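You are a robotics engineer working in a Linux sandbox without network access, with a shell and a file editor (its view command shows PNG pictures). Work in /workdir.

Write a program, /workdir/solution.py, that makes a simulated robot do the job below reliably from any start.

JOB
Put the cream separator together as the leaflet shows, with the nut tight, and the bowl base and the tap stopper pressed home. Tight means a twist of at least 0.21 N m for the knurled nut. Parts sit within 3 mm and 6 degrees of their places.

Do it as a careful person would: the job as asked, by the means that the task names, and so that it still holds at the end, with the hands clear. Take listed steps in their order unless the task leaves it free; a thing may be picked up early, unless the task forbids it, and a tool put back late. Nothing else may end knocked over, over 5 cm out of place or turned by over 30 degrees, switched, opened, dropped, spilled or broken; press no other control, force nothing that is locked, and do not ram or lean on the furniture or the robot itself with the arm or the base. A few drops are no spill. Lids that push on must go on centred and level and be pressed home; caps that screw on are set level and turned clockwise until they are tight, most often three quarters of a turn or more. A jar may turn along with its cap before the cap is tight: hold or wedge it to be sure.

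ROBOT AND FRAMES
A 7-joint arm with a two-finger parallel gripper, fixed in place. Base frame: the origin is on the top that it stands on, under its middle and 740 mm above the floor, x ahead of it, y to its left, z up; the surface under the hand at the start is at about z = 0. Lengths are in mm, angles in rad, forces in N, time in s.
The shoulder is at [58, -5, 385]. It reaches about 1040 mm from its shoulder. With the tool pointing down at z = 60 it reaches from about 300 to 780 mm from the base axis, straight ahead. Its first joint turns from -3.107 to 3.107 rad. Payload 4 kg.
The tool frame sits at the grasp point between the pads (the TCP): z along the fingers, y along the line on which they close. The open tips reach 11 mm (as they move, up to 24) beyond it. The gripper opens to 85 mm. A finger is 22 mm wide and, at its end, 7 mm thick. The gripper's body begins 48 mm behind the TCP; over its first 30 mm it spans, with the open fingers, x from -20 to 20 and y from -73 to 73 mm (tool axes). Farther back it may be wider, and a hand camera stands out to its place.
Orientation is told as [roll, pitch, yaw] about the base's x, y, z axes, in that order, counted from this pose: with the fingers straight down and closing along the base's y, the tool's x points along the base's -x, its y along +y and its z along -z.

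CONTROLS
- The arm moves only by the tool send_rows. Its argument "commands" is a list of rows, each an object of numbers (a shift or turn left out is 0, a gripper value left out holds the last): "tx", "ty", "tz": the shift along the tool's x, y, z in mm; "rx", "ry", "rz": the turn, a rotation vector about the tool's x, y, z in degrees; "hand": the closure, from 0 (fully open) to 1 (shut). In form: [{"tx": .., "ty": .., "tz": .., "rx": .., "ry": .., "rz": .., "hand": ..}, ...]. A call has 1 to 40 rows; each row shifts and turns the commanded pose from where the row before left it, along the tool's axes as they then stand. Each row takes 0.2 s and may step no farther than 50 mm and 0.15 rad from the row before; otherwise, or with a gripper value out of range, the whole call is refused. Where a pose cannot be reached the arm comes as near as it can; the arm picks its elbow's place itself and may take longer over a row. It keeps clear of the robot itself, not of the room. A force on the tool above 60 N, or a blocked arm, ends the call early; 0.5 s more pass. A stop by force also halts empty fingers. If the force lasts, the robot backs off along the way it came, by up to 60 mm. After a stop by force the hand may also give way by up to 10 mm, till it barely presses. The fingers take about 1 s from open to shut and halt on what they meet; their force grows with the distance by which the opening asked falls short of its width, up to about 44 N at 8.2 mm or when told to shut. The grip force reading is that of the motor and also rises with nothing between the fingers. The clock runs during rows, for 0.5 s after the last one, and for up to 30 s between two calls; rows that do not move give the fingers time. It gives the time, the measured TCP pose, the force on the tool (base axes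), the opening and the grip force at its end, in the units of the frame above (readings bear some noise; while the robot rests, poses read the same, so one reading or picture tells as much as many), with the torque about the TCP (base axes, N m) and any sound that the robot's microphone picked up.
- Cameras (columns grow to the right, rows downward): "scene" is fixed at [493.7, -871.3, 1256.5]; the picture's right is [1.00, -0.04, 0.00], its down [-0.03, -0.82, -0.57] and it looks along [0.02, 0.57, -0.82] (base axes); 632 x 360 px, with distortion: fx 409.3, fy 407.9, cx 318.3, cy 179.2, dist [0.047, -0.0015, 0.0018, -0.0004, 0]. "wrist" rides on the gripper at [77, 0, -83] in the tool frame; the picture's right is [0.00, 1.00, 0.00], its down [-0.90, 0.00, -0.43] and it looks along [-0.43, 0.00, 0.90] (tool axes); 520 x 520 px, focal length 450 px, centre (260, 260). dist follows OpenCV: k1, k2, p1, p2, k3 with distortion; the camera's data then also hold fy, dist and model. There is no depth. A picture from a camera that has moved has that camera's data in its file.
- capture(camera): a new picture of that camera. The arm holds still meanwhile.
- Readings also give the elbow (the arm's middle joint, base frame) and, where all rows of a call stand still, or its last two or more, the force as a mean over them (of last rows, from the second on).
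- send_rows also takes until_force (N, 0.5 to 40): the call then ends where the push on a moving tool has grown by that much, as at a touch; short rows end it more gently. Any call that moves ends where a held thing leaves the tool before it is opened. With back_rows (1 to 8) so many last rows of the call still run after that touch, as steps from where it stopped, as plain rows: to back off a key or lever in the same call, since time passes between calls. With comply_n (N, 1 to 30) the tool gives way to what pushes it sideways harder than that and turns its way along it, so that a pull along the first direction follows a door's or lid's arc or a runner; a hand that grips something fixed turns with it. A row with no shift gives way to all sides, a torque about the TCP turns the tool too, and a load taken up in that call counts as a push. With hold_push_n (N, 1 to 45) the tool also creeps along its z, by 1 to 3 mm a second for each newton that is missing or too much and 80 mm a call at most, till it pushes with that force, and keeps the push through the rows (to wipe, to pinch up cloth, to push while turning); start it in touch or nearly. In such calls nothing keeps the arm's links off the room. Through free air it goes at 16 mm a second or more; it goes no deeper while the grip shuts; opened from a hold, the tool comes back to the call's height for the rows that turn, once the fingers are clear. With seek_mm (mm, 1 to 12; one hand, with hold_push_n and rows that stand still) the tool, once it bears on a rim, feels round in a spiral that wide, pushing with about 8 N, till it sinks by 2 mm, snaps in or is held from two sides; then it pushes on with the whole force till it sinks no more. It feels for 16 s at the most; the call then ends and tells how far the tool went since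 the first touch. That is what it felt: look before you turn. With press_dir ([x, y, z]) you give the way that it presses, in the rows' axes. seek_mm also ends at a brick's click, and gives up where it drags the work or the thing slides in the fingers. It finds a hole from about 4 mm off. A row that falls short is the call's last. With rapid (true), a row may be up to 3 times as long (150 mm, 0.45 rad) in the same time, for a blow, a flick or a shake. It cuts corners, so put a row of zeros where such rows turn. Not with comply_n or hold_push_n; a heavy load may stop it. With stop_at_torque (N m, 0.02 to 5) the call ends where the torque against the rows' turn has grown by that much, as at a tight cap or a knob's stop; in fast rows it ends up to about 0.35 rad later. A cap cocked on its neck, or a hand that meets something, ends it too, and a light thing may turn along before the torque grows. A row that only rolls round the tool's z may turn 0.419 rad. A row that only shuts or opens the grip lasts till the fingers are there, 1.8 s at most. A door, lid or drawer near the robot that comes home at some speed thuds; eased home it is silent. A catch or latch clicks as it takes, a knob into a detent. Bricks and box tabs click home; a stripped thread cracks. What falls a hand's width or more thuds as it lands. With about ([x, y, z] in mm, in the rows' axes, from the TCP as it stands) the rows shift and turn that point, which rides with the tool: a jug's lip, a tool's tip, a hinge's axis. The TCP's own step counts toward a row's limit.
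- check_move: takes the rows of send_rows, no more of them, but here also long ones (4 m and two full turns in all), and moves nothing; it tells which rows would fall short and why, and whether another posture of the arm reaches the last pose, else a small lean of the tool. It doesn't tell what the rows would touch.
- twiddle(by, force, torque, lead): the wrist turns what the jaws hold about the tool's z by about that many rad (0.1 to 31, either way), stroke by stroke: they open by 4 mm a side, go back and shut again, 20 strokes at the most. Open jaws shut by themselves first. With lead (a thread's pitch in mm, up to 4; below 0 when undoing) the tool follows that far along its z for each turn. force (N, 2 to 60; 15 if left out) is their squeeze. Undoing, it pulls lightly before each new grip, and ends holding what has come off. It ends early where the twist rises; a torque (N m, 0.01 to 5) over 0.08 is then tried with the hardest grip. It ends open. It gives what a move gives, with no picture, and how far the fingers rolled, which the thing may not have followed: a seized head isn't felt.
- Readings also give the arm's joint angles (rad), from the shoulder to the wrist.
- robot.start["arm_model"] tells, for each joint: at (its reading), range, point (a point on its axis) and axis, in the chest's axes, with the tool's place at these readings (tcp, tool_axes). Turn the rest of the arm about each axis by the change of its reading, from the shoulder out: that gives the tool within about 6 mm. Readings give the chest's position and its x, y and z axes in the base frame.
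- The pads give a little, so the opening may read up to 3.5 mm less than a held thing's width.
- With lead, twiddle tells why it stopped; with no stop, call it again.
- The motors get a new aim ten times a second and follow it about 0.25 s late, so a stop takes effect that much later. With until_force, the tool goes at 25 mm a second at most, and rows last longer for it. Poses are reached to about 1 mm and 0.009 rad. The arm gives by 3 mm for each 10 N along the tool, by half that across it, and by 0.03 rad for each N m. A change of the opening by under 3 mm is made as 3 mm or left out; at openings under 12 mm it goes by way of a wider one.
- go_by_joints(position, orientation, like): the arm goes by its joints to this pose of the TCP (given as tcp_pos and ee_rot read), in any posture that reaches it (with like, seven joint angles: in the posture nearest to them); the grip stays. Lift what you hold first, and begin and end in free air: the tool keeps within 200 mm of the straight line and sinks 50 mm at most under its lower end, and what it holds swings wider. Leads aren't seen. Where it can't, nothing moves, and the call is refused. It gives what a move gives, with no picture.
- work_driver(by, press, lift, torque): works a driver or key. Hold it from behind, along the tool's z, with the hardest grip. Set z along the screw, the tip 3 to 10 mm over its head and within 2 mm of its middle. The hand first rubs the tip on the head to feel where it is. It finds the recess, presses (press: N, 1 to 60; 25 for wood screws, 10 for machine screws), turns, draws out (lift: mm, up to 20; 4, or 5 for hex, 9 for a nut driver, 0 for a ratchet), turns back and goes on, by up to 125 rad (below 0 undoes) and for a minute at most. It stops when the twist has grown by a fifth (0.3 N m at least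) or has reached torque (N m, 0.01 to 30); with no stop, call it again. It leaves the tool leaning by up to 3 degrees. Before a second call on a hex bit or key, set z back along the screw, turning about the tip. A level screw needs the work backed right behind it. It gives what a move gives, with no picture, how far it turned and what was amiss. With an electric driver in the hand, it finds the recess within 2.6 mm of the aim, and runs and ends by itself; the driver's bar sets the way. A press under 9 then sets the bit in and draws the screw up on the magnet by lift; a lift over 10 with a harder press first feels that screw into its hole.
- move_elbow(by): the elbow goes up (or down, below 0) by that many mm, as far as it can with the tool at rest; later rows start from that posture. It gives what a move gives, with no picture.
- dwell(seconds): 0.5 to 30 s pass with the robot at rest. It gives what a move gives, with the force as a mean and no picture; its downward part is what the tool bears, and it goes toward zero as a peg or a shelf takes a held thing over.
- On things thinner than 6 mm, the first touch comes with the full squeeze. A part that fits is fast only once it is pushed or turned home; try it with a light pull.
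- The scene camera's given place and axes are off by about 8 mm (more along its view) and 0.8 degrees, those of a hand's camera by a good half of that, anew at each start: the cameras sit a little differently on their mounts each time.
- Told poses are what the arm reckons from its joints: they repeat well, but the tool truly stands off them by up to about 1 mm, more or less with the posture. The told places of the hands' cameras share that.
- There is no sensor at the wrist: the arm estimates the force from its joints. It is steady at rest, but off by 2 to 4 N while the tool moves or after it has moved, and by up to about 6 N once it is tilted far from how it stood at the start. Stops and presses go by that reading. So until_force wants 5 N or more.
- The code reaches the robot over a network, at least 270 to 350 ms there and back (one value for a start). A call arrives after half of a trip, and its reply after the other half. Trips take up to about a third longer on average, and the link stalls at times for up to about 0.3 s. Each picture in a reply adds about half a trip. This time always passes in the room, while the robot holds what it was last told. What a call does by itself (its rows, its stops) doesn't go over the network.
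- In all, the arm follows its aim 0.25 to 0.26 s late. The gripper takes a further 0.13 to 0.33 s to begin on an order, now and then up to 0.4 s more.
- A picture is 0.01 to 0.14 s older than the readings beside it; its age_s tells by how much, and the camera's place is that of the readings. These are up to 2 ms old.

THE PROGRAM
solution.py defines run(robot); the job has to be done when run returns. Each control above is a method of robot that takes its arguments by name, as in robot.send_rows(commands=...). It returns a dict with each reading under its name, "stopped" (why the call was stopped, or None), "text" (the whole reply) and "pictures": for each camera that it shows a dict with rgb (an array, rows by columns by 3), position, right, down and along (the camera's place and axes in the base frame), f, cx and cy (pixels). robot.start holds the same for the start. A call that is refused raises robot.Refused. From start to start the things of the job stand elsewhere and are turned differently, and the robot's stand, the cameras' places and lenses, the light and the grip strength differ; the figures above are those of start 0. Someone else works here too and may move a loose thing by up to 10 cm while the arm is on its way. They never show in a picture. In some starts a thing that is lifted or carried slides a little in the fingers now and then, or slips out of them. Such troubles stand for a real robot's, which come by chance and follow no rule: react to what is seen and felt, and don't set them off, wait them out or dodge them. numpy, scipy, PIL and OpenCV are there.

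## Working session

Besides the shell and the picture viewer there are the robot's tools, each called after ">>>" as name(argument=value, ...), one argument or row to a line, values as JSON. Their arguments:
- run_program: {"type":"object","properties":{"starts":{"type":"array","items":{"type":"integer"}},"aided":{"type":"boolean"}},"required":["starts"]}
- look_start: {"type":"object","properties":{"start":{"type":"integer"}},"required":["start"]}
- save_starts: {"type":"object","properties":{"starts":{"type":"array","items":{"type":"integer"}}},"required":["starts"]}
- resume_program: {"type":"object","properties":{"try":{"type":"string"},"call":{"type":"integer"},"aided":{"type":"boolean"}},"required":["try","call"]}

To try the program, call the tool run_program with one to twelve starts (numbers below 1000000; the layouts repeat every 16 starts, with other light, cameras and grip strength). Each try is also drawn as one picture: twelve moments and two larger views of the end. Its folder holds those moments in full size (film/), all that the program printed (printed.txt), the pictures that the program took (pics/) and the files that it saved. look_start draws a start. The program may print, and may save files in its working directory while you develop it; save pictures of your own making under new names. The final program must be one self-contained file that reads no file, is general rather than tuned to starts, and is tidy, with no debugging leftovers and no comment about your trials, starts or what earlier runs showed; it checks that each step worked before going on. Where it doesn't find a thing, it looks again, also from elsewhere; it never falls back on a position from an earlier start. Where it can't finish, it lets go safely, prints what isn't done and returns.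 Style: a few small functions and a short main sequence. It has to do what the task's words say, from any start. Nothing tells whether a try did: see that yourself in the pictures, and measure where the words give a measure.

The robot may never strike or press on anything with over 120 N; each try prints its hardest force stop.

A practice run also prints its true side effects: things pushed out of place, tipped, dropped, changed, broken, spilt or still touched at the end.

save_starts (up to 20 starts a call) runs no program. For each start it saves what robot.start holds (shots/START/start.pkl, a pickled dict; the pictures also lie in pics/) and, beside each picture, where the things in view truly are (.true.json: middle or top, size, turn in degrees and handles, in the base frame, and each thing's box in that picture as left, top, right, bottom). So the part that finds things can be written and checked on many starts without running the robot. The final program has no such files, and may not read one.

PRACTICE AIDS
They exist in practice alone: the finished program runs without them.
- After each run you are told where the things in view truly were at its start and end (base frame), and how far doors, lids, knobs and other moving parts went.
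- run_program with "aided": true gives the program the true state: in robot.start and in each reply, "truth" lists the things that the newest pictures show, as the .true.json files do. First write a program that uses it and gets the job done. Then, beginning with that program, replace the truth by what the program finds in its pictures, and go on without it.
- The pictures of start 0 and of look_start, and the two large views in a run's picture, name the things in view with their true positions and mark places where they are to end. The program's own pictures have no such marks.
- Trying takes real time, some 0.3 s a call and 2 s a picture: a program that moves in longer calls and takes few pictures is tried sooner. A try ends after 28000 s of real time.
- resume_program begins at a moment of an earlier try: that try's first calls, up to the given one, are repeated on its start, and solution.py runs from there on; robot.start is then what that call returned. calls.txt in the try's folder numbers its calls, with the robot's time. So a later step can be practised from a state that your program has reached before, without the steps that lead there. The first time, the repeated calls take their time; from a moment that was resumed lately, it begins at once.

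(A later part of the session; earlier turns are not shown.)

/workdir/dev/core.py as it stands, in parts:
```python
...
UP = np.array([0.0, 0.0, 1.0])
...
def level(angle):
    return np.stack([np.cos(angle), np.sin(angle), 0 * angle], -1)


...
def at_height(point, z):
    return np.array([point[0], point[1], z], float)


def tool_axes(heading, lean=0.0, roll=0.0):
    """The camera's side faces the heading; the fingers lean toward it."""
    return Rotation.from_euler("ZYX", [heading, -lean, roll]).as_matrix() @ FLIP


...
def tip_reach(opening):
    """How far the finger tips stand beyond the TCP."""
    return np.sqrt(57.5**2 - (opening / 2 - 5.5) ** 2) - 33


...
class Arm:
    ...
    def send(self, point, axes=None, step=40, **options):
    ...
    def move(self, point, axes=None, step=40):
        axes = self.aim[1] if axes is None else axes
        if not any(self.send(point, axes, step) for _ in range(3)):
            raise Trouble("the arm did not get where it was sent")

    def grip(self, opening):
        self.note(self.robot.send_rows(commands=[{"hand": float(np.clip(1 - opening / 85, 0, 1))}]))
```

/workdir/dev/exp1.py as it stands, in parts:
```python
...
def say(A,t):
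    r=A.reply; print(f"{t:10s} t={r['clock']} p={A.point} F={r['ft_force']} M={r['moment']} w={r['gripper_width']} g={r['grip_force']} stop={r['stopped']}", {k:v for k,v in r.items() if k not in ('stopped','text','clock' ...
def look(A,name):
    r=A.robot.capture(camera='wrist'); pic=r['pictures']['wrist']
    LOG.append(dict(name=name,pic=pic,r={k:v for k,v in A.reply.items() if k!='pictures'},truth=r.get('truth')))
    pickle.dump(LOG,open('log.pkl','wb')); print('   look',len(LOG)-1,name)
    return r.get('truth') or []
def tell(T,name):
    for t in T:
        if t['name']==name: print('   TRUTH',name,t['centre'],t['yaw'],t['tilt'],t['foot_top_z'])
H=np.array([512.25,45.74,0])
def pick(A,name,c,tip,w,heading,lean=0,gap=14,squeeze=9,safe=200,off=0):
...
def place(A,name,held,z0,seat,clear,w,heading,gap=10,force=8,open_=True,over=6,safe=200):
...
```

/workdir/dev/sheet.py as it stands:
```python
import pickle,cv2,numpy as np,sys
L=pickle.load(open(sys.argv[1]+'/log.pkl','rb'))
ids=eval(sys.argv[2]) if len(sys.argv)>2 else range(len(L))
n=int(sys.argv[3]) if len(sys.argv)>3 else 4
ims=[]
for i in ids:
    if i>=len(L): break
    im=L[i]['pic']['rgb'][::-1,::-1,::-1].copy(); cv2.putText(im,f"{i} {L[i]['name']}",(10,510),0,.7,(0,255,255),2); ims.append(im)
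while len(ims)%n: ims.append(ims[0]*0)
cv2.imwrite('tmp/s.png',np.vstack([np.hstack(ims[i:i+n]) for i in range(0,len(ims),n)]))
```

View /workdir/tmp/s.png

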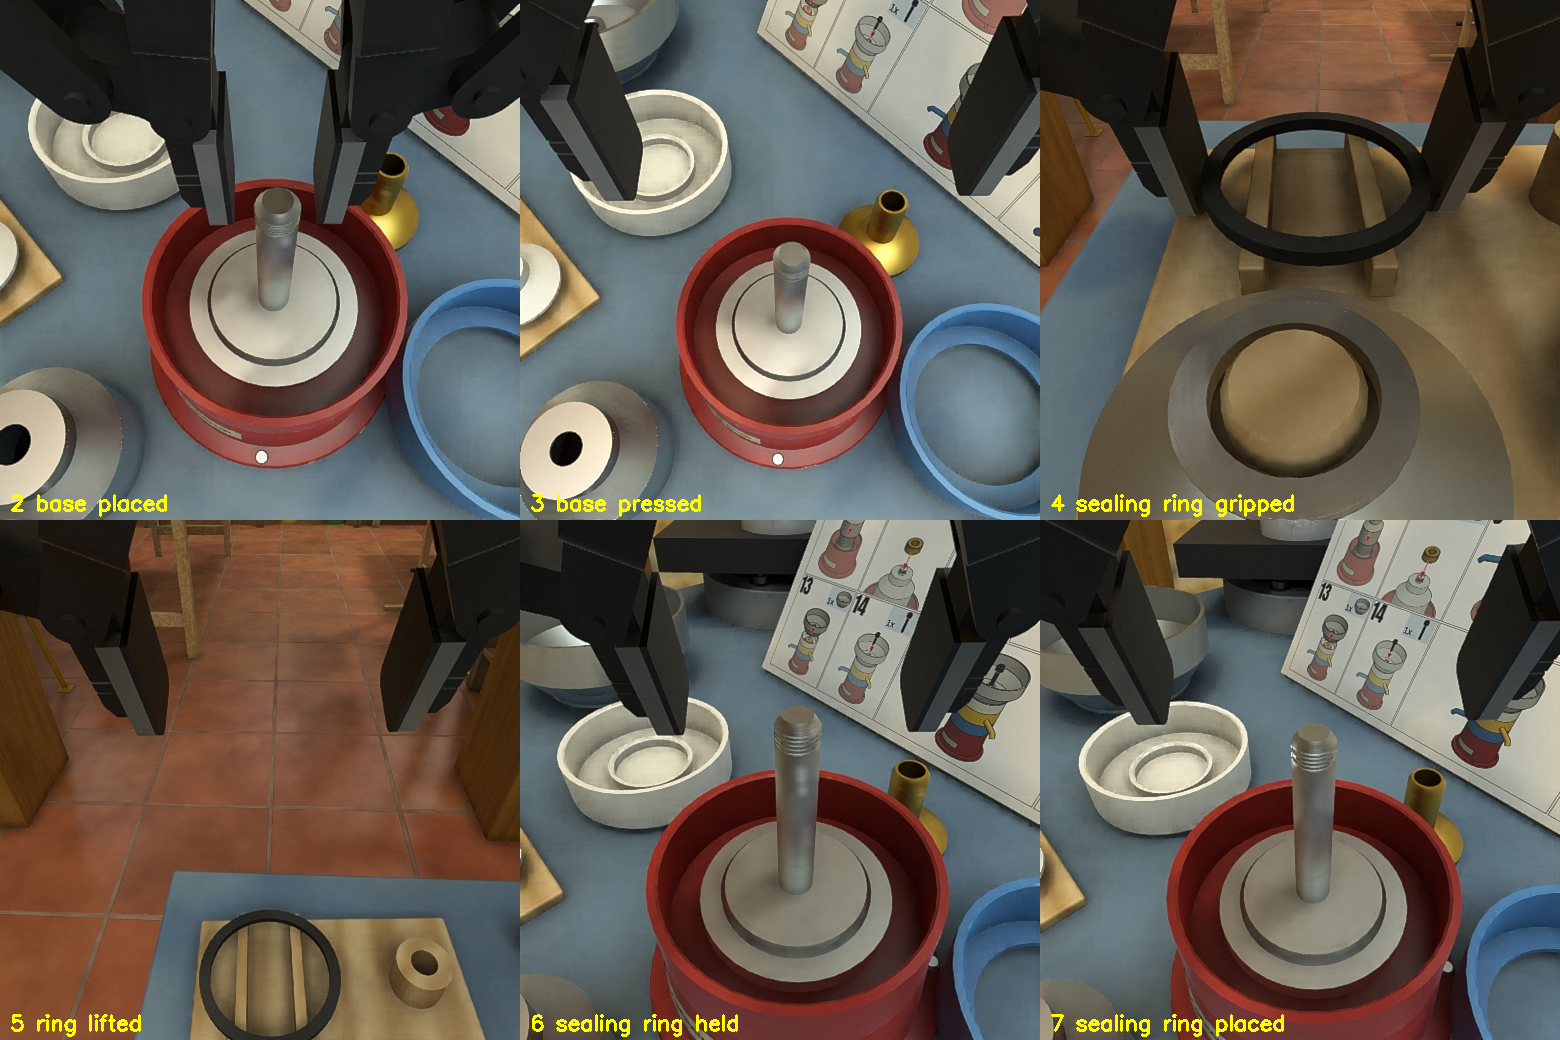

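```bash
cd /workdir && sed -n 20,32p runs/010_start0/calls.txt | cut -c1-150; cat dev/core.py dev/exp1.py > solution.py; cat >> solution.py <<'E'
def run(robot):
    A=Arm(robot)
    C=(332.81,-416.37)
    def attempt(tag,tip,w,ask,heading,lean=0,off=0,gap=20):
        c=np.array([*C,0.]); R=tool_axes(heading,lean)
        p=c+R[:,1]*off+UP*tip-R[:,2]*tip_reach(w)
        A.grip(min(85,w+gap)); A.move(p+UP*60,R); A.move(p+UP*20,R); A.send(p,R,until_force=8); say(A,tag+' down')
        A.grip(ask); say(A,'grip'); tell(look(A,tag+' grip'),'sealing ring')
        A.move(p+UP*8,step=3); say(A,'up8'); tell(look(A,tag+' 8'),'sealing ring')
        A.move(p+UP*30,step=8); say(A,'up30'); tell(look(A,tag+' 30'),'sealing ring')
        A.move(p+UP*1,step=8); A.grip(min(85,w+gap)); A.move(p+UP*60)
    A.move([*C,200],tool_axes(np.radians(48)))
    attempt('deep68',11,68,68,np.radians(48))
    attempt('deep55',11,60,55,np.radians(48))
    attempt('wall',14,6,0,np.radians(48),off=34,gap=14)
E
```

```text
20 31.6 s send_rows
21 32.6 s send_rows
22 34.8 s send_rows
23 35.9 s send_rows
24 38.3 s send_rows
25 38.6 s capture
26 39.7 s send_rows
27 40.7 s send_rows
28 44.3 s send_rows
29 45.3 s send_rows
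30 46.9 s send_rows
31 48.7 s send_rows
32 50.3 s send_rows
```

>>> resume_program(
  try="010_start0",
  call=25,
  aided=true,
)

```text
start 0: the program crashed; ended at 59 s after 15 calls; force stops 0; side effects: sep seal is still touched; picture: runs/011_start0/film.png
truly, at the start (base frame, mm): sealing ring middle [333.0, -416.0, 20.0], turned 48.0 degrees; milk distributor middle [424.0, 105.0, 28.0], turned 39.0 degrees; bowl disc middle [389.0, -361.0, 27.0], turned 48.0 degrees; bowl disc middle [441.0, -303.0, 27.0], turned 48.0 degrees; bowl disc middle [493.0, -245.0, 27.0], turned 48.0 degrees; bowl disc middle [546.0, -187.0, 27.0], turned 48.0 degrees; bowl disc middle [333.0, -311.0, 27.0], turned 48.0 degrees; bowl disc middle [385.0, -253.0, 27.0], turned 48.0 degrees; bowl disc middle [437.0, -195.0, 27.0], turned 48.0 degrees; top disc middle [489.0, -137.0, 31.0], turned 48.0 degrees; bowl hood middle [584.0, -52.0, 34.0], turned 51.0 degrees; milk spout middle [567.0, 176.0, 21.0], turned -72.0 degrees; cream spout middle [765.0, 391.0, 23.0], turned 140.0 degrees; float chamber middle [381.0, -66.0, 19.0], turned 47.0 degrees; float middle [901.0, 200.0, 12.0], turned 141.0 degrees; milk tank middle [244.0, -152.0, 37.0], turned 47.0 degrees
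truly, at the end (base frame, mm): sealing ring middle [332.0, -416.0, 20.0], turned 48.0 degrees; milk distributor middle [424.0, 105.0, 28.0], turned 39.0 degrees; bowl disc middle [389.0, -362.0, 27.0], turned 48.0 degrees; bowl disc middle [441.0, -304.0, 27.0], turned 48.0 degrees; bowl disc middle [494.0, -246.0, 27.0], turned 48.0 degrees; bowl disc middle [546.0, -187.0, 27.0], turned 48.0 degrees; bowl disc middle [333.0, -311.0, 27.0], turned 48.0 degrees; bowl disc middle [385.0, -253.0, 27.0], turned 48.0 degrees; bowl disc middle [437.0, -195.0, 27.0], turned 48.0 degrees; top disc middle [489.0, -137.0, 31.0], turned 48.0 degrees; bowl hood middle [584.0, -52.0, 34.0], turned 51.0 degrees; milk spout middle [567.0, 176.0, 21.0], turned -72.0 degrees; cream spout middle [765.0, 391.0, 23.0], turned 140.0 degrees; float chamber middle [381.0, -66.0, 19.0], turned 47.0 degrees; float middle [901.0, 200.0, 12.0], turned 141.0 degrees; milk tank middle [244.0, -152.0, 37.0], turned 47.0 degrees
deep68 down t=48.5 p=[ 333.1 -415.8   27.8] F=[-1.8, -0.2, 0.6] M=[-0.04, -0.19, 0.11] w=85.0 g=0.0 stop=None 
grip       t=50.1 p=[ 333.1 -416.    28.2] F=[-1.4, -0.3, 0.9] M=[-0.03, -0.21, 0.06] w=68.2 g=0.2 stop=None {'mean force': [-1.51, -0.19, 0.88]}
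   look 0 deep68 grip
   TRUTH sealing ring [333.0, -416.0, 20.0] 48.0 0 [18.0, 22.0]
up8        t=52.0 p=[ 332.1 -417.    36.4] F=[-1.9, 0.1, -1.1] M=[-0.07, -0.11, -0.16] w=68.9 g=0.8 stop=None 
   look 1 deep68 8
   TRUTH sealing ring [332.0, -417.0, 20.0] 48.0 0 [18.0, 22.0]
up30       t=53.9 p=[ 332.3 -416.1   58.6] F=[-1.9, 0.2, -1.6] M=[0.01, -0.2, -0.07] w=68.2 g=0.0 stop=None 
   look 2 deep68 30
   TRUTH sealing ring [332.0, -416.0, 20.0] 48.0 0 [18.0, 22.0]
Traceback (most recent call last):
  File "solution.py", line 168, in run
    attempt('deep68',11,68,68,np.radians(48))
    ~~~~~~~^^^^^^^^^^^^^^^^^^^^^^^^^^^^^^^^^^
  File "solution.py", line 166, in attempt
    A.move(p+UP*1,step=8); A.grip(min(85,w+gap)); A.move(p+UP*60)
    ~~~~~~^^^^^^^^^^^^^^^
  File "solution.py", line 113, in move
    raise Trouble("the arm did not get where it was sent")
<run_path>.Trouble: the arm did not get where it was sent
```

```bash
cd /workdir && cat dev/core.py dev/exp1.py > solution.py; cat >> solution.py <<'E'
def run(robot):
    A=Arm(robot)
    C=(332.81,-416.37)
    def attempt(tag,tip,w,ask,heading,lean=0,off=0,gap=20):
        c=np.array([*C,0.]); R=tool_axes(heading,lean)
        p=c+R[:,1]*off+UP*tip-R[:,2]*tip_reach(w)
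        A.grip(min(85,w+gap)); A.move(p+UP*60,R); A.move(p+UP*20,R); A.send(p,R,until_force=8); say(A,tag+' down')
        A.grip(ask); say(A,'grip'); tell(look(A,tag+' grip'),'sealing ring')
        A.move(p+UP*5,step=3); say(A,'up5'); tell(look(A,tag+' 5'),'sealing ring')
        A.move(p+UP*30,step=8); say(A,'up30'); tell(look(A,tag+' 30'),'sealing ring')
        A.send(p+UP*1,step=8,until_force=5); A.grip(min(85,w+gap)); A.move(p+UP*60)
    A.move([*C,200],tool_axes(np.radians(48)))
    attempt('deep60',11,60,60,np.radians(48),gap=25)
    attempt('deep50',11,55,50,np.radians(48),gap=30)
    attempt('wall',14,6,0,np.radians(48),off=34,gap=12)
E
```

```text
(no output)
```

>>> resume_program(
  try="010_start0",
  call=25,
  aided=true,
)

```text
start 0: the program ran to its end; ended at 93 s after 41 calls; force stops 0; side effects: none; picture: runs/012_start0/film.png
truly, at the start (base frame, mm): sealing ring middle [333.0, -416.0, 20.0], turned 48.0 degrees; milk distributor middle [424.0, 105.0, 28.0], turned 39.0 degrees; bowl disc middle [389.0, -361.0, 27.0], turned 48.0 degrees; bowl disc middle [441.0, -303.0, 27.0], turned 48.0 degrees; bowl disc middle [493.0, -245.0, 27.0], turned 48.0 degrees; bowl disc middle [546.0, -187.0, 27.0], turned 48.0 degrees; bowl disc middle [333.0, -311.0, 27.0], turned 48.0 degrees; bowl disc middle [385.0, -253.0, 27.0], turned 48.0 degrees; bowl disc middle [437.0, -195.0, 27.0], turned 48.0 degrees; top disc middle [489.0, -137.0, 31.0], turned 48.0 degrees; bowl hood middle [584.0, -52.0, 34.0], turned 51.0 degrees; milk spout middle [567.0, 176.0, 21.0], turned -72.0 degrees; cream spout middle [765.0, 391.0, 23.0], turned 140.0 degrees; float chamber middle [381.0, -66.0, 19.0], turned 47.0 degrees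; float middle [901.0, 200.0, 12.0], turned 141.0 degrees; milk tank middle [244.0, -152.0, 37.0], turned 47.0 degrees
truly, at the end (base frame, mm): sealing ring middle [334.0, -417.0, 20.0], turned 48.0 degrees; milk distributor middle [424.0, 105.0, 28.0], turned 39.0 degrees; bowl disc middle [389.0, -361.0, 27.0], turned 48.0 degrees; bowl disc middle [441.0, -303.0, 27.0], turned 48.0 degrees; bowl disc middle [493.0, -245.0, 27.0], turned 48.0 degrees; bowl disc middle [546.0, -187.0, 27.0], turned 48.0 degrees; bowl disc middle [333.0, -310.0, 27.0], turned 48.0 degrees; bowl disc middle [385.0, -252.0, 27.0], turned 48.0 degrees; bowl disc middle [437.0, -194.0, 27.0], turned 48.0 degrees; top disc middle [489.0, -137.0, 31.0], turned 48.0 degrees; bowl hood middle [584.0, -52.0, 34.0], turned 51.0 degrees; milk spout middle [567.0, 176.0, 21.0], turned -72.0 degrees; cream spout middle [765.0, 391.0, 23.0], turned 140.0 degrees; float chamber middle [381.0, -66.0, 19.0], turned 47.0 degrees; float middle [901.0, 200.0, 12.0], turned 141.0 degrees; milk tank middle [244.0, -152.0, 37.0], turned 47.0 degrees
deep60 down t=49.7 p=[ 332.2 -415.7   29.3] F=[-1.6, 1.1, 1.0] M=[-0.19, -0.2, 0.1] w=85.0 g=0.0 stop=None 
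grip       t=51.3 p=[ 331.9 -415.6   29.4] F=[-2.1, 1.4, 0.9] M=[-0.21, -0.22, 0.01] w=60.5 g=0.2 stop=None {'mean force': [-1.95, 1.29, 1.32]}
   look 0 deep60 grip
   TRUTH sealing ring [333.0, -415.0, 20.0] 48.0 0 [18.0, 22.0]
up5        t=53.0 p=[ 332.4 -416.4   35.4] F=[-1.0, 0.4, -0.9] M=[-0.1, 0.02, -0.12] w=60.9 g=0.6 stop=None 
   look 1 deep60 5
   TRUTH sealing ring [333.0, -416.0, 20.0] 48.0 0 [18.0, 22.0]
up30       t=55.0 p=[ 332.5 -415.9   60.1] F=[-1.8, 0.2, -1.0] M=[-0.09, -0.29, -0.25] w=59.8 g=0.0 stop=None 
   look 2 deep60 30
   TRUTH sealing ring [332.0, -415.0, 20.0] 48.0 0 [18.0, 22.0]
deep50 down t=65.0 p=[ 333.1 -416.2   30.7] F=[-0.4, 0.7, 0.4] M=[-0.05, -0.04, -0.01] w=85.0 g=0.1 stop=None 
grip       t=66.6 p=[ 333.1 -416.3   31.2] F=[-0.1, 0.2, 1.0] M=[-0.02, 0.02, -0.07] w=50.8 g=0.9 stop=None {'mean force': [-0.37, 0.64, 0.76]}
   look 3 deep50 grip
   TRUTH sealing ring [333.0, -416.0, 20.0] 48.0 0 [18.0, 22.0]
up5        t=68.3 p=[ 333.1 -416.5   36.4] F=[-0.6, 0.1, -1.1] M=[-0.09, 0.08, -0.05] w=50.4 g=0.7 stop=None 
   look 4 deep50 5
   TRUTH sealing ring [333.0, -416.0, 20.0] 48.0 0 [18.0, 22.0]
up30       t=70.4 p=[ 332.6 -416.2   61.5] F=[-1.3, 0.5, -1.0] M=[-0.13, -0.17, -0.15] w=50.4 g=0.1 stop=None 
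   look 5 deep50 30
   TRUTH sealing ring [333.0, -416.0, 20.0] 48.0 0 [18.0, 22.0]
wall down  t=81.4 p=[ 358.5 -438.9   38.5] F=[0.0, 0.3, -0.6] M=[-0.05, 0.04, 0.2] w=17.8 g=0.0 stop=None 
grip       t=83.0 p=[ 358.6 -438.8   38.4] F=[0.0, 0.5, -0.6] M=[-0.05, 0.05, 0.2] w=7.3 g=43.5 stop=None {'mean force': [-0.09, 0.44, -0.59]}
   look 6 wall grip
   TRUTH sealing ring [334.0, -416.0, 20.0] 48.0 0 [18.0, 22.0]
up5        t=84.7 p=[ 358.3 -439.6   43.6] F=[-0.7, 1.0, -1.1] M=[-0.13, -0.06, -0.11] w=7.3 g=43.1 stop=None 
   look 7 wall 5
   TRUTH sealing ring [334.0, -417.0, 25.0] 48.0 0 [23.0, 27.0]
up30       t=86.8 p=[ 358.1 -439.6   68.5] F=[-1.3, -0.1, -1.5] M=[0.03, -0.21, -0.21] w=7.3 g=44.0 stop=None 
   look 8 wall 30
   TRUTH sealing ring [334.0, -417.0, 50.0] 48.0 0 [48.0, 52.0]
```

```bash
cd /workdir && python3 dev/sheet.py runs/012_start0 "[0,1,3,4,6,8]" 3
```

```text
(no output)
```

View /workdir/tmp/s.png

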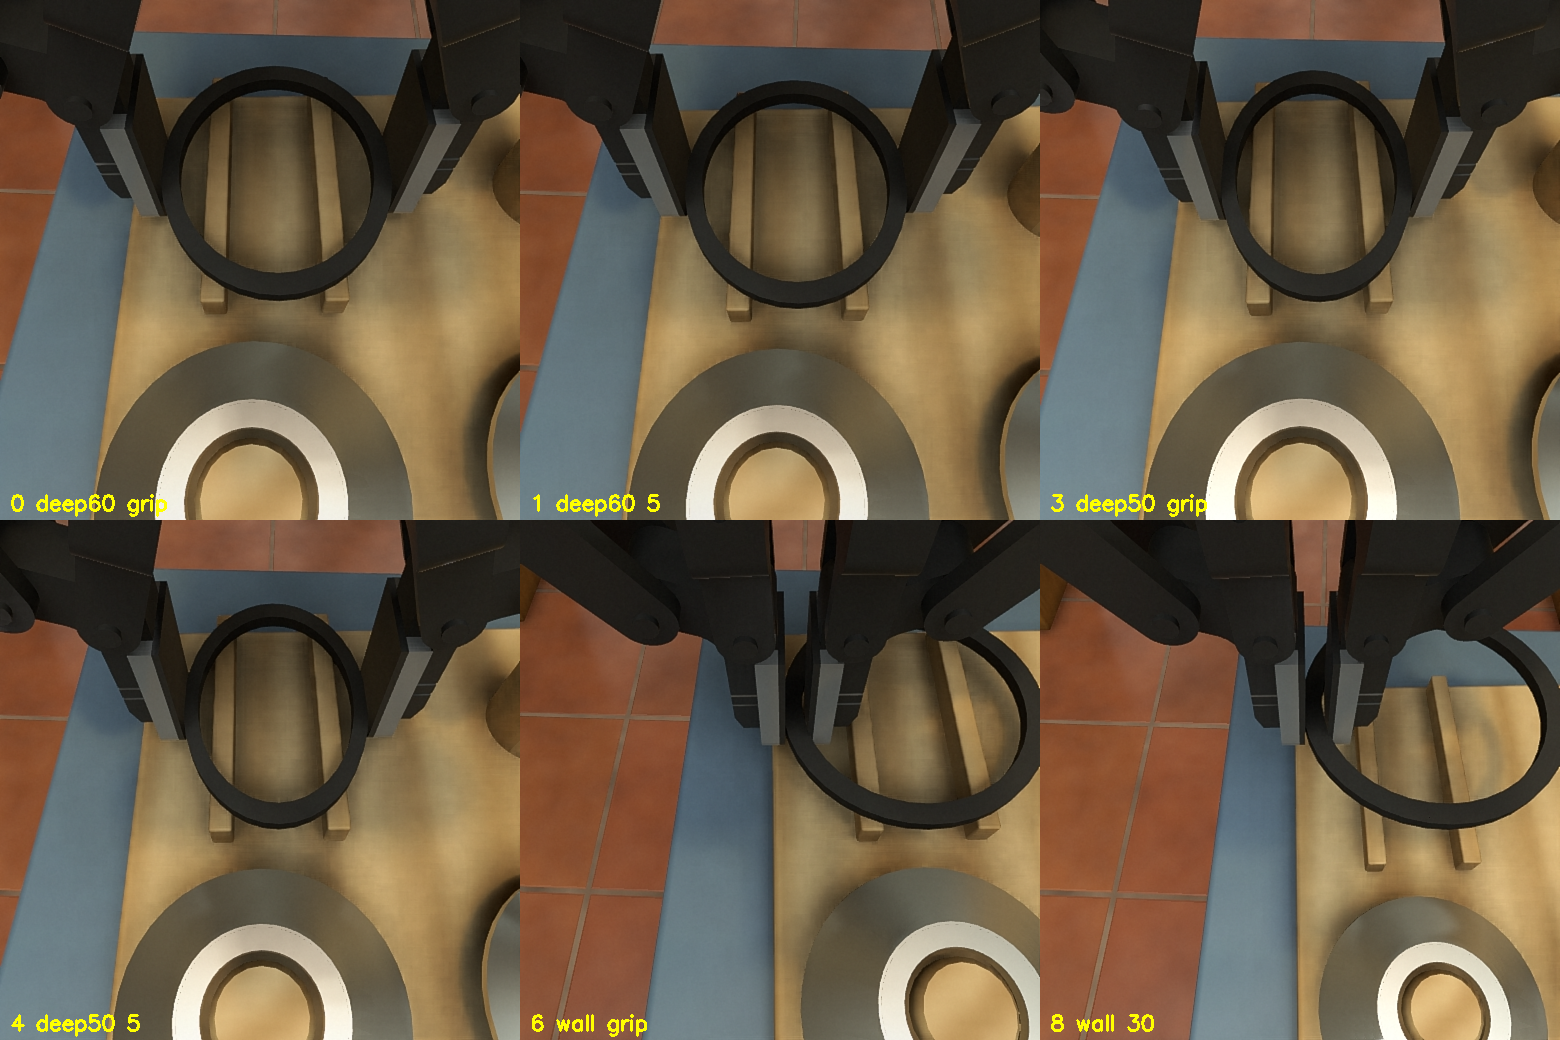

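```bash
cd /workdir && cat dev/core.py dev/exp1.py > solution.py; cat >> solution.py <<'E'
def run(robot):
    A=Arm(robot)
    A.grip(7)
    for lean,hd in ((0,0.1),(-0.35,0.1),(-0.5,0.1),(-0.65,0.1),(0.35,1.7),(0.5,1.7)):
        R=tool_axes(hd,lean)
        p=H+R[:,1]*34+UP*66-R[:,2]*24.5
        A.move(p+UP*100,R); A.move(p+UP*50,R); A.send(p,R,step=10,until_force=5); say(A,f'lean {lean}')
        print('   tip z',(A.point+A.axes[:,2]*24.5)[2]); look(A,f'lean {lean}')
        A.move(p+UP*100,R)
E
```

```text
(no output)
```

>>> resume_program(
  try="010_start0",
  call=25,
)

```text
start 0: the program ran to its end; ended at 87 s after 33 calls; force stops 0; side effects: none; picture: runs/013_start0/film.png
truly, at the start (base frame, mm): sealing ring middle [333.0, -416.0, 20.0], turned 48.0 degrees; milk distributor middle [424.0, 105.0, 28.0], turned 39.0 degrees; bowl disc middle [389.0, -361.0, 27.0], turned 48.0 degrees; bowl disc middle [441.0, -303.0, 27.0], turned 48.0 degrees; bowl disc middle [493.0, -245.0, 27.0], turned 48.0 degrees; bowl disc middle [546.0, -187.0, 27.0], turned 48.0 degrees; bowl disc middle [333.0, -311.0, 27.0], turned 48.0 degrees; bowl disc middle [385.0, -253.0, 27.0], turned 48.0 degrees; bowl disc middle [437.0, -195.0, 27.0], turned 48.0 degrees; top disc middle [489.0, -137.0, 31.0], turned 48.0 degrees; bowl hood middle [584.0, -52.0, 34.0], turned 51.0 degrees; milk spout middle [567.0, 176.0, 21.0], turned -72.0 degrees; cream spout middle [765.0, 391.0, 23.0], turned 140.0 degrees; float chamber middle [381.0, -66.0, 19.0], turned 47.0 degrees; float middle [901.0, 200.0, 12.0], turned 141.0 degrees; milk tank middle [244.0, -152.0, 37.0], turned 47.0 degrees
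truly, at the end (base frame, mm): sealing ring middle [333.0, -416.0, 20.0], turned 48.0 degrees; milk distributor middle [424.0, 105.0, 28.0], turned 39.0 degrees; bowl disc middle [389.0, -361.0, 27.0], turned 48.0 degrees; bowl disc middle [441.0, -303.0, 27.0], turned 48.0 degrees; bowl disc middle [493.0, -245.0, 27.0], turned 48.0 degrees; bowl disc middle [546.0, -187.0, 27.0], turned 48.0 degrees; bowl disc middle [333.0, -311.0, 27.0], turned 48.0 degrees; bowl disc middle [385.0, -253.0, 27.0], turned 48.0 degrees; bowl disc middle [437.0, -195.0, 27.0], turned 48.0 degrees; top disc middle [489.0, -137.0, 31.0], turned 48.0 degrees; bowl hood middle [584.0, -52.0, 34.0], turned 51.0 degrees; milk spout middle [567.0, 176.0, 21.0], turned -72.0 degrees; cream spout middle [765.0, 391.0, 23.0], turned 140.0 degrees; float chamber middle [381.0, -66.0, 19.0], turned 47.0 degrees; float middle [901.0, 200.0, 12.0], turned 141.0 degrees; milk tank middle [244.0, -152.0, 37.0], turned 47.0 degrees
 on the row's line, as far along as the tool got {'stopped in row 3': "the force on the tool changed by as much as was asked; the commanded pose now lies on the row's line, as far along as the tool got"}
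   tip z 100.50004899998368
   look 0 lean 0
lean -0.35 t=51.5 p=[526.2  12.4 117. ] F=[1.8, 0.6, -1.1] M=[-0.16, -0.03, -0.15] w=6.6 g=0.1 stop=stopped in row 4: the force on the tool changed by as much as was asked; the commanded pose now lies on the row's line, as far along as the tool got {'stopped in row 4': "the force on the tool changed by as much as was asked; the commanded pose now lies on the row's line, as far along as the tool got"}
   tip z 93.96055714599527
   look 1 lean -0.35
lean -0.5  t=59.6 p=[527.5  12.9  92.6] F=[-2.1, 1.2, 0.9] M=[-0.27, -0.24, 0.19] w=6.6 g=0.0 stop=stopped in row 6: the force on the tool changed by as much as was asked; the commanded pose now lies on the row's line, as far along as the tool got {'stopped in row 6': "the force on the tool changed by as much as was asked; the commanded pose now lies on the row's line, as far along as the tool got"}
   tip z 71.1109839078095
   look 2 lean -0.5
lean -0.65 t=66.9 p=[530.6  13.8  92. ] F=[-1.0, -0.1, 2.0] M=[0.06, -0.16, 0.18] w=6.6 g=0.0 stop=stopped in row 5: the force on the tool changed by as much as was asked; the commanded pose now lies on the row's line, as far along as the tool got {'stopped in row 5': "the force on the tool changed by as much as was asked; the commanded pose now lies on the row's line, as far along as the tool got"}
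   tip z 72.51126123589155
   look 3 lean -0.65
lean 0.35  t=76.9 p=[547.3  39.8 110.6] F=[-0.6, -2.8, -1.0] M=[0.06, -0.07, 0.12] w=6.6 g=0.1 stop=stopped in row 4: the force on the tool changed by as much as was asked; the commanded pose now lies on the row's line, as far along as the tool got {'stopped in row 4': "the force on the tool changed by as much as was asked; the commanded pose now lies on the row's line, as far along as the tool got"}
   tip z 87.61920250923711
   look 4 lean 0.35
lean 0.5   t=85.0 p=[548.3  37.8  92.3] F=[0.7, -0.1, 1.1] M=[-0.03, -0.23, 0.14] w=6.6 g=0.1 stop=stopped in row 5: the force on the tool changed by as much as was asked; the commanded pose now lies on the row's line, as far along as the tool got {'stopped in row 5': "the force on the tool changed by as much as was asked; the commanded pose now lies on the row's line, as far along as the tool got"}
   tip z 70.7759505930299
   look 5 lean 0.5
```

```bash
cd /workdir && cat dev/core.py dev/exp1.py > solution.py; cat >> solution.py <<'E'
def run(robot):
    A=Arm(robot)
    hd=np.radians(48); c=np.array([332.81,-416.37,0])
    R=tool_axes(hd,0.5)
    h=pick(A,'sealing ring',c+level(hd)*6,15.5+5.3,6,hd,lean=0.5,gap=10,squeeze=6,off=34)
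    h=(h[0]-R.T@level(hd)*6,h[1])
    place(A,'sealing ring',h,18,68,90,6,1.7,gap=10,force=5,over=2)
    c=(423.78,104.66)
    for k in range(2):
        h=pick(A,'milk distributor',c,35,18,-0.8,gap=20)
        if A.opening>14: break
        A.move([400,60,250]); T=look(A,'find')
        c=[t['centre'] for t in T if t['name']=='milk distributor'][0]; print('moved to',c)
    place(A,'milk distributor',h,0,65,85,18,0.1)
    D=[(545.2,-187.6),(493.1,-245.6),(440.9,-303.5),(388.6,-361.5),(332.2,-310.7),(384.5,-252.7),(436.6,-194.8),(488.6,-136.8)]
    for i,xy in enumerate(D):
        nm='bowl disc' if i<7 else 'top disc'
        h=pick(A,nm,xy,17,60,np.radians(3),gap=12)
        place(A,nm,h,20,max(70+4*i,84),150-max(70+4*i,84),60,0.1,gap=8,over=0 if i<4 else 4)
    h=pick(A,'bowl hood',(584,-52.15),57,42,0,gap=14)
    place(A,'bowl hood',h,0,65,90,42,0.1)
E
sed -i "s/        if t\['name'\]==name: print/        if t['name']==name and (name!='bowl disc' or t['centre'][2]>30): print/" dev/exp1.py solution.py
```

```text
(no output)
```

>>> resume_program(
  try="010_start0",
  call=25,
  aided=true,
)

```text
start 0: the program ran to its end; ended at 357 s after 190 calls; force stops 0; side effects: none; picture: runs/014_start0/film.png
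truly, at the start (base frame, mm): sealing ring middle [333.0, -416.0, 20.0], turned 48.0 degrees; milk distributor middle [424.0, 105.0, 28.0], turned 39.0 degrees; bowl disc middle [389.0, -361.0, 27.0], turned 48.0 degrees; bowl disc middle [441.0, -303.0, 27.0], turned 48.0 degrees; bowl disc middle [493.0, -245.0, 27.0], turned 48.0 degrees; bowl disc middle [546.0, -187.0, 27.0], turned 48.0 degrees; bowl disc middle [333.0, -311.0, 27.0], turned 48.0 degrees; bowl disc middle [385.0, -253.0, 27.0], turned 48.0 degrees; bowl disc middle [437.0, -195.0, 27.0], turned 48.0 degrees; top disc middle [489.0, -137.0, 31.0], turned 48.0 degrees; bowl hood middle [584.0, -52.0, 34.0], turned 51.0 degrees; milk spout middle [567.0, 176.0, 21.0], turned -72.0 degrees; cream spout middle [765.0, 391.0, 23.0], turned 140.0 degrees; float chamber middle [381.0, -66.0, 19.0], turned 47.0 degrees; float middle [901.0, 200.0, 12.0], turned 141.0 degrees; milk tank middle [244.0, -152.0, 37.0], turned 47.0 degrees
truly, at the end (base frame, mm): sealing ring middle [517.0, 39.0, 67.0], turned 108.0 degrees; bowl hood middle [513.0, 46.0, 104.0], turned 56.0 degrees; milk spout middle [567.0, 176.0, 21.0], turned -72.0 degrees; cream spout middle [765.0, 391.0, 23.0], turned 140.0 degrees; float chamber middle [381.0, -66.0, 19.0], turned 47.0 degrees; float middle [901.0, 200.0, 12.0], turned 141.0 degrees; milk tank middle [244.0, -152.0, 37.0], turned 47.0 degrees; bowl base middle [513.0, 46.0, 99.0], turned 33.0 degrees; knurled nut middle [824.0, 99.0, 6.0], turned 31.0 degrees; tap stopper middle [211.0, -296.0, 9.0], turned 7.0 degrees; cream separator leaflet middle [290.0, 208.0, 133.0], turned 45.0 degrees; draining board middle [412.0, -279.0, 18.0], turned 48.0 degrees
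8, -0.08, 0.08] w=58.1 g=25.5 stop=None {'mean force': [-1.57, 0.09, 0.57]}
   look 27 top disc gripped
   TRUTH top disc [489.0, -136.0, 31.0] 48.0 0 [20.0, 42.0]
lifted     t=318.6 p=[ 488.1 -136.8  201. ] F=[-1.6, -1.0, -1.4] M=[0.14, -0.28, -0.2] w=58.1 g=26.2 stop=None 
   look 28 top disc held
   TRUTH top disc [513.0, 46.0, 160.0] 51.0 0 [149.0, 172.0]
   expect z 114.0192272145598 post [458.17  -0.     0.56  -0.  ] [0.131, 0.649, 0.047, 1.81, -0.042, 0.677, 0.042]
seat       t=326.0 p=[512.1  46.  122.1] F=[-1.7, 0.0, 2.3] M=[-0.01, -0.21, 0.0] w=58.1 g=26.1 stop=stopped in row 6: the force on the tool changed by as much as was asked; the commanded pose now lies on the row's line, as far along as the tool got {'stopped in row 6': "the force on the tool changed by as much as was asked; the commanded pose now lies on the row's line, as far along as the tool got"}
open       t=327.4 p=[512.1  46.  122. ] F=[-1.4, 0.0, 1.5] M=[-0.02, -0.23, -0.01] w=67.9 g=0.1 stop=None {'mean force': [-1.41, 0.02, 1.64]}
   look 29 top disc placed
   TRUTH top disc [513.0, 46.0, 116.0] 51.0 2 [104.0, 128.0]
bowl hood down t=338.3 p=[584.  -52.1  79.2] F=[-2.7, -0.2, 0.7] M=[-0.04, -0.38, 0.16] w=56.0 g=0.1 stop=None 
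   post [528.59  -0.     0.66   0.1 ] [-0.068, 0.925, 0.056, 1.564, -0.072, 0.66, 0.161]
grip       t=339.9 p=[584.  -52.   79.5] F=[-2.5, -0.2, 0.8] M=[-0.02, -0.38, 0.16] w=42.0 g=35.9 stop=None {'mean force': [-2.66, -0.14, 0.84]}
   look 30 bowl hood gripped
   TRUTH bowl hood [584.0, -52.0, 34.0] 51.0 0 [0.0, 68.0]
lifted     t=344.3 p=[584.5 -52.6 200.3] F=[-0.9, 0.9, -1.4] M=[-0.19, -0.13, 0.01] w=42.0 g=35.2 stop=None 
   look 31 bowl hood held
   TRUTH bowl hood [513.0, 46.0, 189.0] 56.0 0 [155.0, 223.0]
   expect z 144.37147279962852 post [461.71   0.     0.63  -0.  ] [0.12, 0.538, 0.035, 1.733, -0.023, 0.874, 0.017]
seat       t=353.0 p=[512.7  45.1 149.2] F=[-0.6, -1.1, 1.2] M=[0.12, 0.03, -0.03] w=42.0 g=35.0 stop=stopped in row 10: the force on the tool changed by as much as was asked; the commanded pose now lies on the row's line, as far along as the tool got {'stopped in row 10': "the force on the tool changed by as much as was asked; the commanded pose now lies on the row's line, as far along as the tool got"}
open       t=354.4 p=[512.7  45.2 149.2] F=[-0.3, -1.0, 0.1] M=[0.08, 0.05, -0.04] w=52.1 g=0.0 stop=None {'mean force': [-0.36, -1.06, 0.24]}
   look 32 bowl hood placed
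   TRUTH bowl hood [513.0, 46.0, 104.0] 56.0 0 [70.0, 138.0]
```

```bash
cd /workdir && sed -i "s/stop={r\['stopped'\]}\"/stop={bool(r['stopped'])}\"/; s/and not k.startswith('joints allow')/and not k.startswith(('joints allow','stopped','mean'))/" dev/exp1.py; grep -v "post\|  look\|^lifted" runs/014_start0/printed.txt | sed 's/stop=stopped.*/STOP/; s/ F=.*M=[^]]*]//; s/stop=None.*//' | cut -c1-110 | head -75;  python3 dev/sheet.py runs/014_start0 "[0,1,2,4,5,8,26,29,31]" 3
```

```text
sealing ring down t=52.6 p=[ 354.7 -443.4   42.8] w=15.7 g=0.1 
grip       t=54.2 p=[ 354.7 -443.5   43.1] w=5.2 g=41.7 
   TRUTH sealing ring [331.0, -419.0, 20.0] 54.0 0 [18.0, 22.0]
   TRUTH sealing ring [512.0, 41.0, 157.0] 105.0 4 [152.0, 163.0]
seat       t=70.1 p=[547.1  43.9 110.6] w=5.2 g=41.3 STOP
open       t=71.5 p=[548.6  43.2 111.3] w=15.7 g=0.1 
   TRUTH sealing ring [517.0, 38.0, 66.0] 107.0 7 [59.0, 73.0]
milk distributor down t=85.3 p=[423.2 105.2  59.1] w=38.1 g=0.0 
grip       t=87.2 p=[423.1 105.2  59.2] w=20.6 g=43.0 
   TRUTH milk distributor [424.0, 105.0, 28.0] 39.0 0 [0.0, 55.0]
   TRUTH milk distributor [513.0, 46.0, 178.0] 91.0 0 [150.0, 206.0]
seat       t=100.0 p=[512.3  45.9 129. ] w=20.6 g=42.8 STOP
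open       t=101.7 p=[512.3  45.9 129. ] w=27.6 g=0.0 
   TRUTH milk distributor [513.0, 46.0, 98.0] 90.0 0 [70.0, 125.0]
bowl disc down t=113.9 p=[ 546.4 -187.8   35.5] w=72.4 g=0.0 
grip       t=116.0 p=[ 546.2 -187.7   35.8] w=58.1 g=26.0 
   TRUTH bowl disc [511.0, 45.0, 157.0] 51.0 0 [149.0, 164.0]
seat       t=127.7 p=[511.7  45.3  99.9] w=58.1 g=26.0 
open       t=129.2 p=[511.7  45.3 100. ] w=67.9 g=0.0 
   TRUTH bowl disc [512.0, 45.0, 85.0] 50.0 1 [77.0, 93.0]
bowl disc down t=139.6 p=[ 493.2 -245.7   35.9] w=72.1 g=0.1 
grip       t=141.8 p=[ 493.2 -245.8   36.4] w=58.1 g=25.3 
   TRUTH bowl disc [512.0, 45.0, 85.0] 50.0 1 [77.0, 93.0]
   TRUTH bowl disc [513.0, 45.0, 156.0] 51.0 0 [149.0, 164.0]
   TRUTH bowl disc [512.0, 45.0, 85.0] 50.0 1 [77.0, 93.0]
seat       t=153.9 p=[512.9  45.3  99.5] w=58.1 g=25.8 
open       t=155.3 p=[512.9  45.3  99.7] w=67.9 g=0.1 
   TRUTH bowl disc [513.0, 46.0, 89.0] 51.0 1 [81.0, 96.0]
   TRUTH bowl disc [512.0, 45.0, 85.0] 51.0 1 [77.0, 92.0]
bowl disc down t=165.9 p=[ 440.9 -303.4   36. ] w=72.1 g=0.0 
grip       t=168.1 p=[ 440.8 -303.3   36.3] w=58.1 g=26.4 
   TRUTH bowl disc [513.0, 46.0, 89.0] 51.0 1 [81.0, 96.0]
   TRUTH bowl disc [512.0, 45.0, 85.0] 51.0 1 [77.0, 92.0]
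   TRUTH bowl disc [512.0, 46.0, 157.0] 51.0 0 [150.0, 165.0]
   TRUTH bowl disc [513.0, 46.0, 89.0] 51.0 1 [81.0, 96.0]
   TRUTH bowl disc [512.0, 45.0, 85.0] 51.0 1 [77.0, 92.0]
seat       t=181.8 p=[512.5  46.4 101.8] w=58.1 g=25.8 
open       t=183.6 p=[512.3  46.5 101.7] w=67.9 g=0.2 
   TRUTH bowl disc [513.0, 47.0, 92.0] 51.0 2 [84.0, 100.0]
   TRUTH bowl disc [513.0, 46.0, 88.0] 51.0 2 [80.0, 96.0]
   TRUTH bowl disc [512.0, 46.0, 84.0] 51.0 2 [76.0, 92.0]
bowl disc down t=194.7 p=[ 388.9 -361.1   35.9] w=72.1 g=0.1 
grip       t=196.8 p=[ 388.8 -360.9   36.3] w=58.1 g=25.8 
   TRUTH bowl disc [513.0, 47.0, 92.0] 51.0 2 [84.0, 100.0]
   TRUTH bowl disc [513.0, 46.0, 88.0] 51.0 2 [80.0, 96.0]
   TRUTH bowl disc [512.0, 46.0, 84.0] 51.0 2 [76.0, 92.0]
   TRUTH bowl disc [513.0, 46.0, 158.0] 51.0 1 [151.0, 166.0]
   TRUTH bowl disc [513.0, 47.0, 92.0] 51.0 2 [84.0, 100.0]
   TRUTH bowl disc [513.0, 46.0, 88.0] 51.0 2 [80.0, 96.0]
   TRUTH bowl disc [512.0, 46.0, 84.0] 51.0 2 [76.0, 92.0]
seat       t=212.0 p=[512.1  45.9 106.3] w=58.1 g=26.1 STOP
open       t=213.4 p=[512.1  45.9 106.1] w=67.9 g=0.0 
   TRUTH bowl disc [512.0, 46.0, 96.0] 50.0 2 [88.0, 104.0]
   TRUTH bowl disc [513.0, 47.0, 92.0] 51.0 2 [84.0, 100.0]
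   TRUTH bowl disc [513.0, 47.0, 88.0] 51.0 2 [80.0, 96.0]
   TRUTH bowl disc [512.0, 46.0, 84.0] 51.0 2 [76.0, 92.0]
bowl disc down t=225.2 p=[ 332.9 -311.1   35.5] w=72.1 g=0.1 
grip       t=227.4 p=[ 332.9 -311.1   36. ] w=58.1 g=26.3 
   TRUTH bowl disc [512.0, 46.0, 96.0] 50.0 2 [88.0, 104.0]
   TRUTH bowl disc [513.0, 47.0, 92.0] 51.0 2 [84.0, 100.0]
   TRUTH bowl disc [513.0, 47.0, 88.0] 51.0 2 [80.0, 96.0]
   TRUTH bowl disc [512.0, 46.0, 84.0] 51.0 2 [76.0, 92.0]
   TRUTH bowl disc [512.0, 46.0, 96.0] 50.0 2 [88.0, 104.0]
   TRUTH bowl disc [513.0, 47.0, 92.0] 51.0 2 [84.0, 100.0]
   TRUTH bowl disc [513.0, 47.0, 88.0] 51.0 2 [80.0, 96.0]
   TRUTH bowl disc [512.0, 46.0, 84.0] 51.0 2 [76.0, 92.0]
   TRUTH bowl disc [512.0, 45.0, 157.0] 51.0 1 [150.0, 165.0]
seat       t=242.0 p=[512.5  45.2 110.5] w=58.1 g=26.2 STOP
open       t=243.4 p=[512.2  44.7 110.3] w=67.9 g=0.2 
   TRUTH bowl disc [512.0, 45.0, 96.0] 50.0 1 [89.0, 104.0]
   TRUTH bowl disc [512.0, 46.0, 92.0] 51.0 1 [85.0, 100.0]
   TRUTH bowl disc [513.0, 46.0, 88.0] 50.0 1 [81.0, 96.0]
   TRUTH bowl disc [512.0, 46.0, 84.0] 51.0 1 [77.0, 92.0]
   TRUTH bowl disc [512.0, 45.0, 100.0] 51.0 1 [93.0, 108.0]
bowl disc down t=255.7 p=[ 384.3 -253.8   36.8] w=72.1 g=0.0 
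```

View /workdir/tmp/s.png

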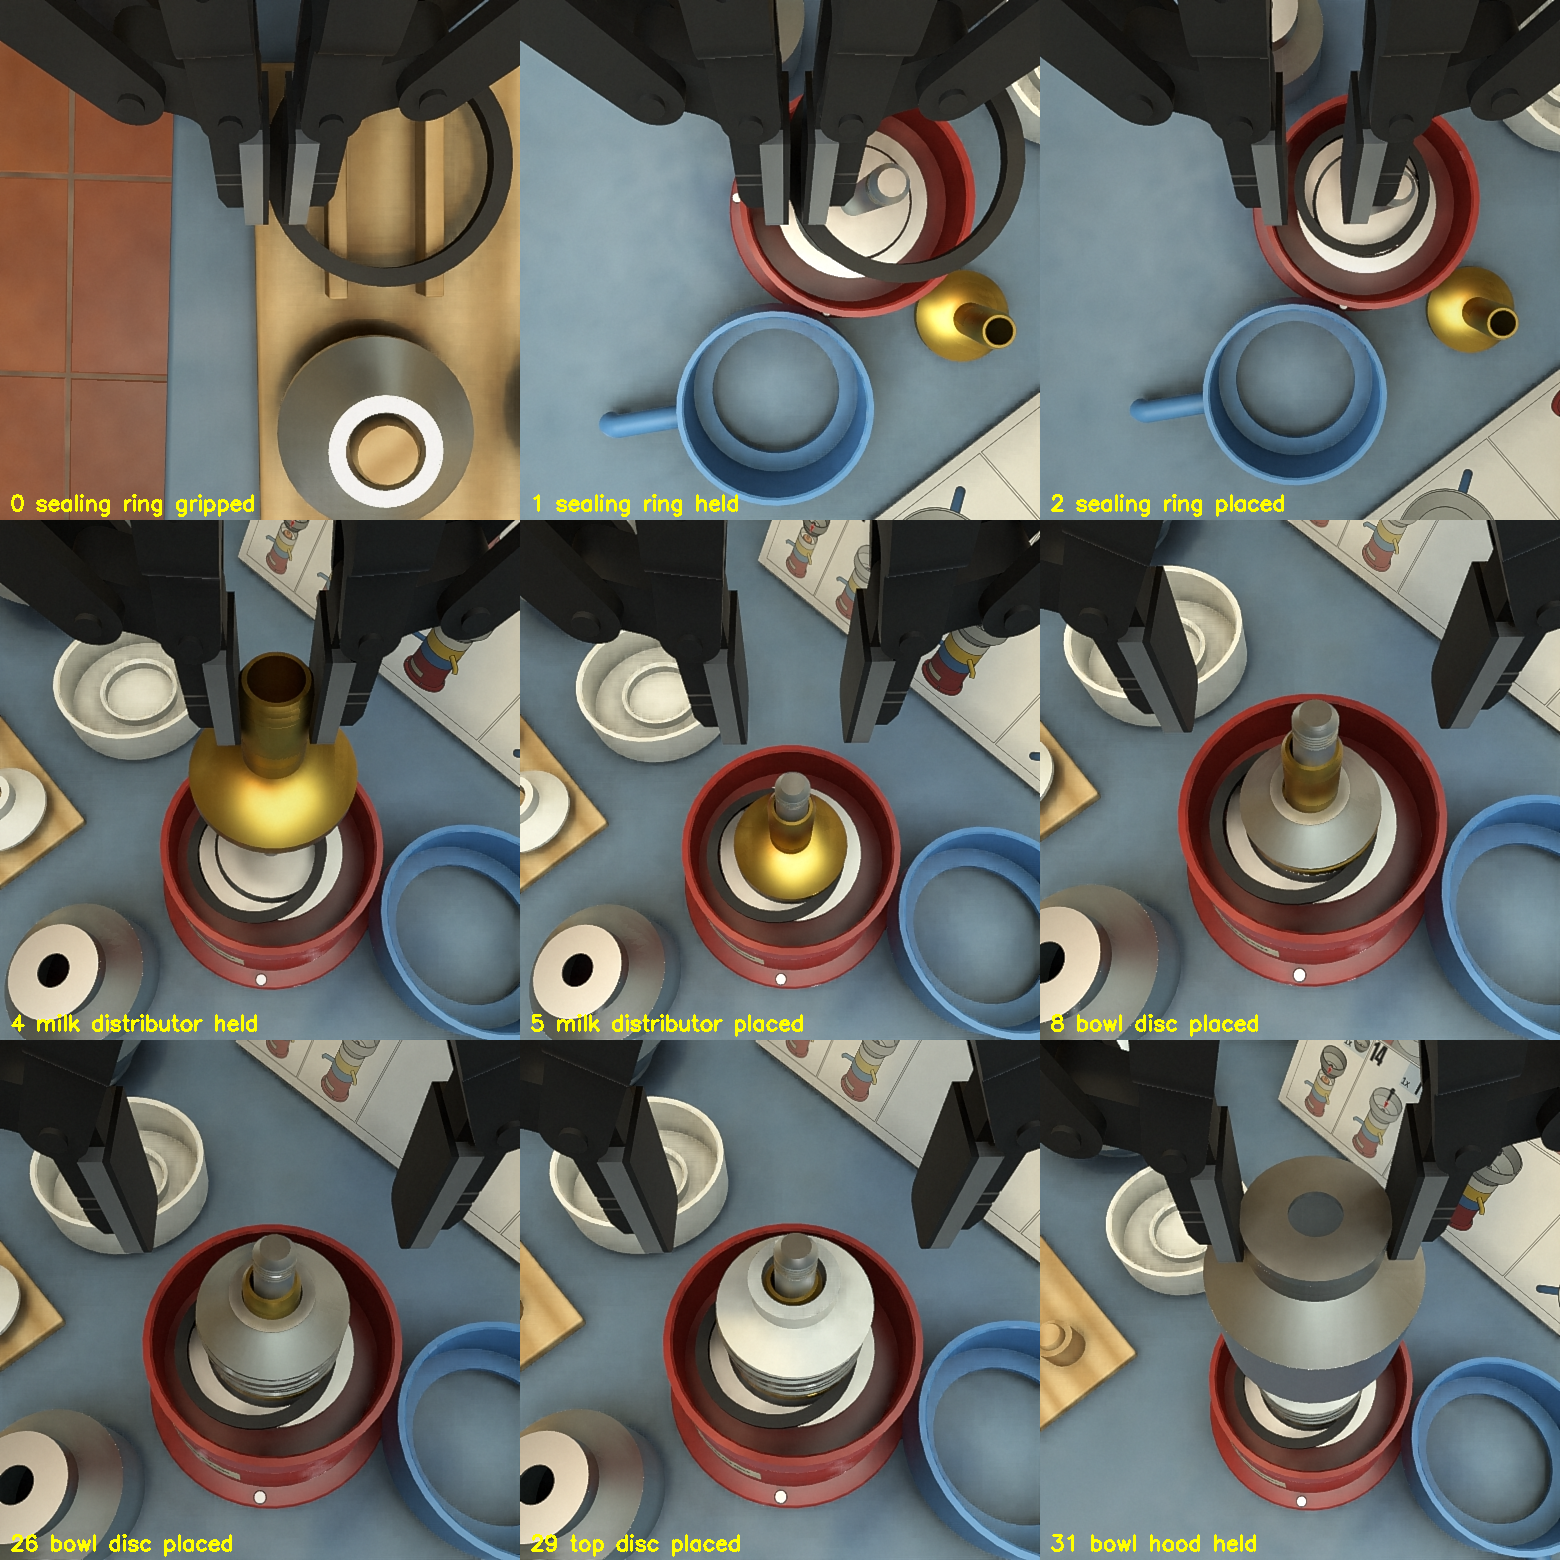

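```bash
cd /workdir && cat dev/core.py dev/exp1.py > solution.py; cat >> solution.py <<'E'
def run(robot):
    A=Arm(robot)
    hd=np.radians(48); c=np.array([332.81,-416.37,0])
    for k,(lean,sh,tip) in enumerate([(0.7,6.4,22.1),(0.7,3,20),(0.7,0,18),(0.7,8.4,23.5)]):
        R=tool_axes(hd,lean)
        h=pick(A,'sealing ring',c+level(hd)*sh,tip,6,hd,lean=lean,gap=9,squeeze=6,off=34,safe=90)
        T=look(A,'held'); tell(T,'sealing ring')
        t=[t for t in T if t['name']=='sealing ring'][0]
        print('   REL',tool_axes(hd).T@(np.array(t['centre'])-(A.point+A.axes[:,2]*24.5)))
        p=c-R@h[0]+level(hd)*sh
        if k==3: break
        A.move(p+UP*10); A.send(p,until_force=5); A.grip(15); A.move(p+UP*60); T=look(A,'back'); tell(T,'sealing ring')
        c=at_height([t for t in T if t['name']=='sealing ring'][0]['centre'],0)
    off=A.axes.T@(np.array(t['centre'])-A.point)
    R=tool_axes(1.7,lean); p=H+UP*68-R@off
    A.move(at_height(A.point,200)); A.move(at_height(p,200),R); A.move(p+UP*90); tell(look(A,'above'),'sealing ring')
    A.move(p+UP*70-level(1.7)*12); A.send(p+UP*40-level(1.7)*12,until_force=5); say(A,'a');  A.send(p+UP*8,until_force=5); say(A,'b'); A.send(p-UP*3,until_force=5); say(A,'c')
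    tell(look(A,'down'),'sealing ring'); A.grip(16); tell(look(A,'open'),'sealing ring'); q=A.point
    A.move(q+UP*40-level(1.7)*15); A.move(q+UP*100-level(1.7)*15);tell(look(A,'placed'),'sealing ring')
E
```

```text
(no output)
```

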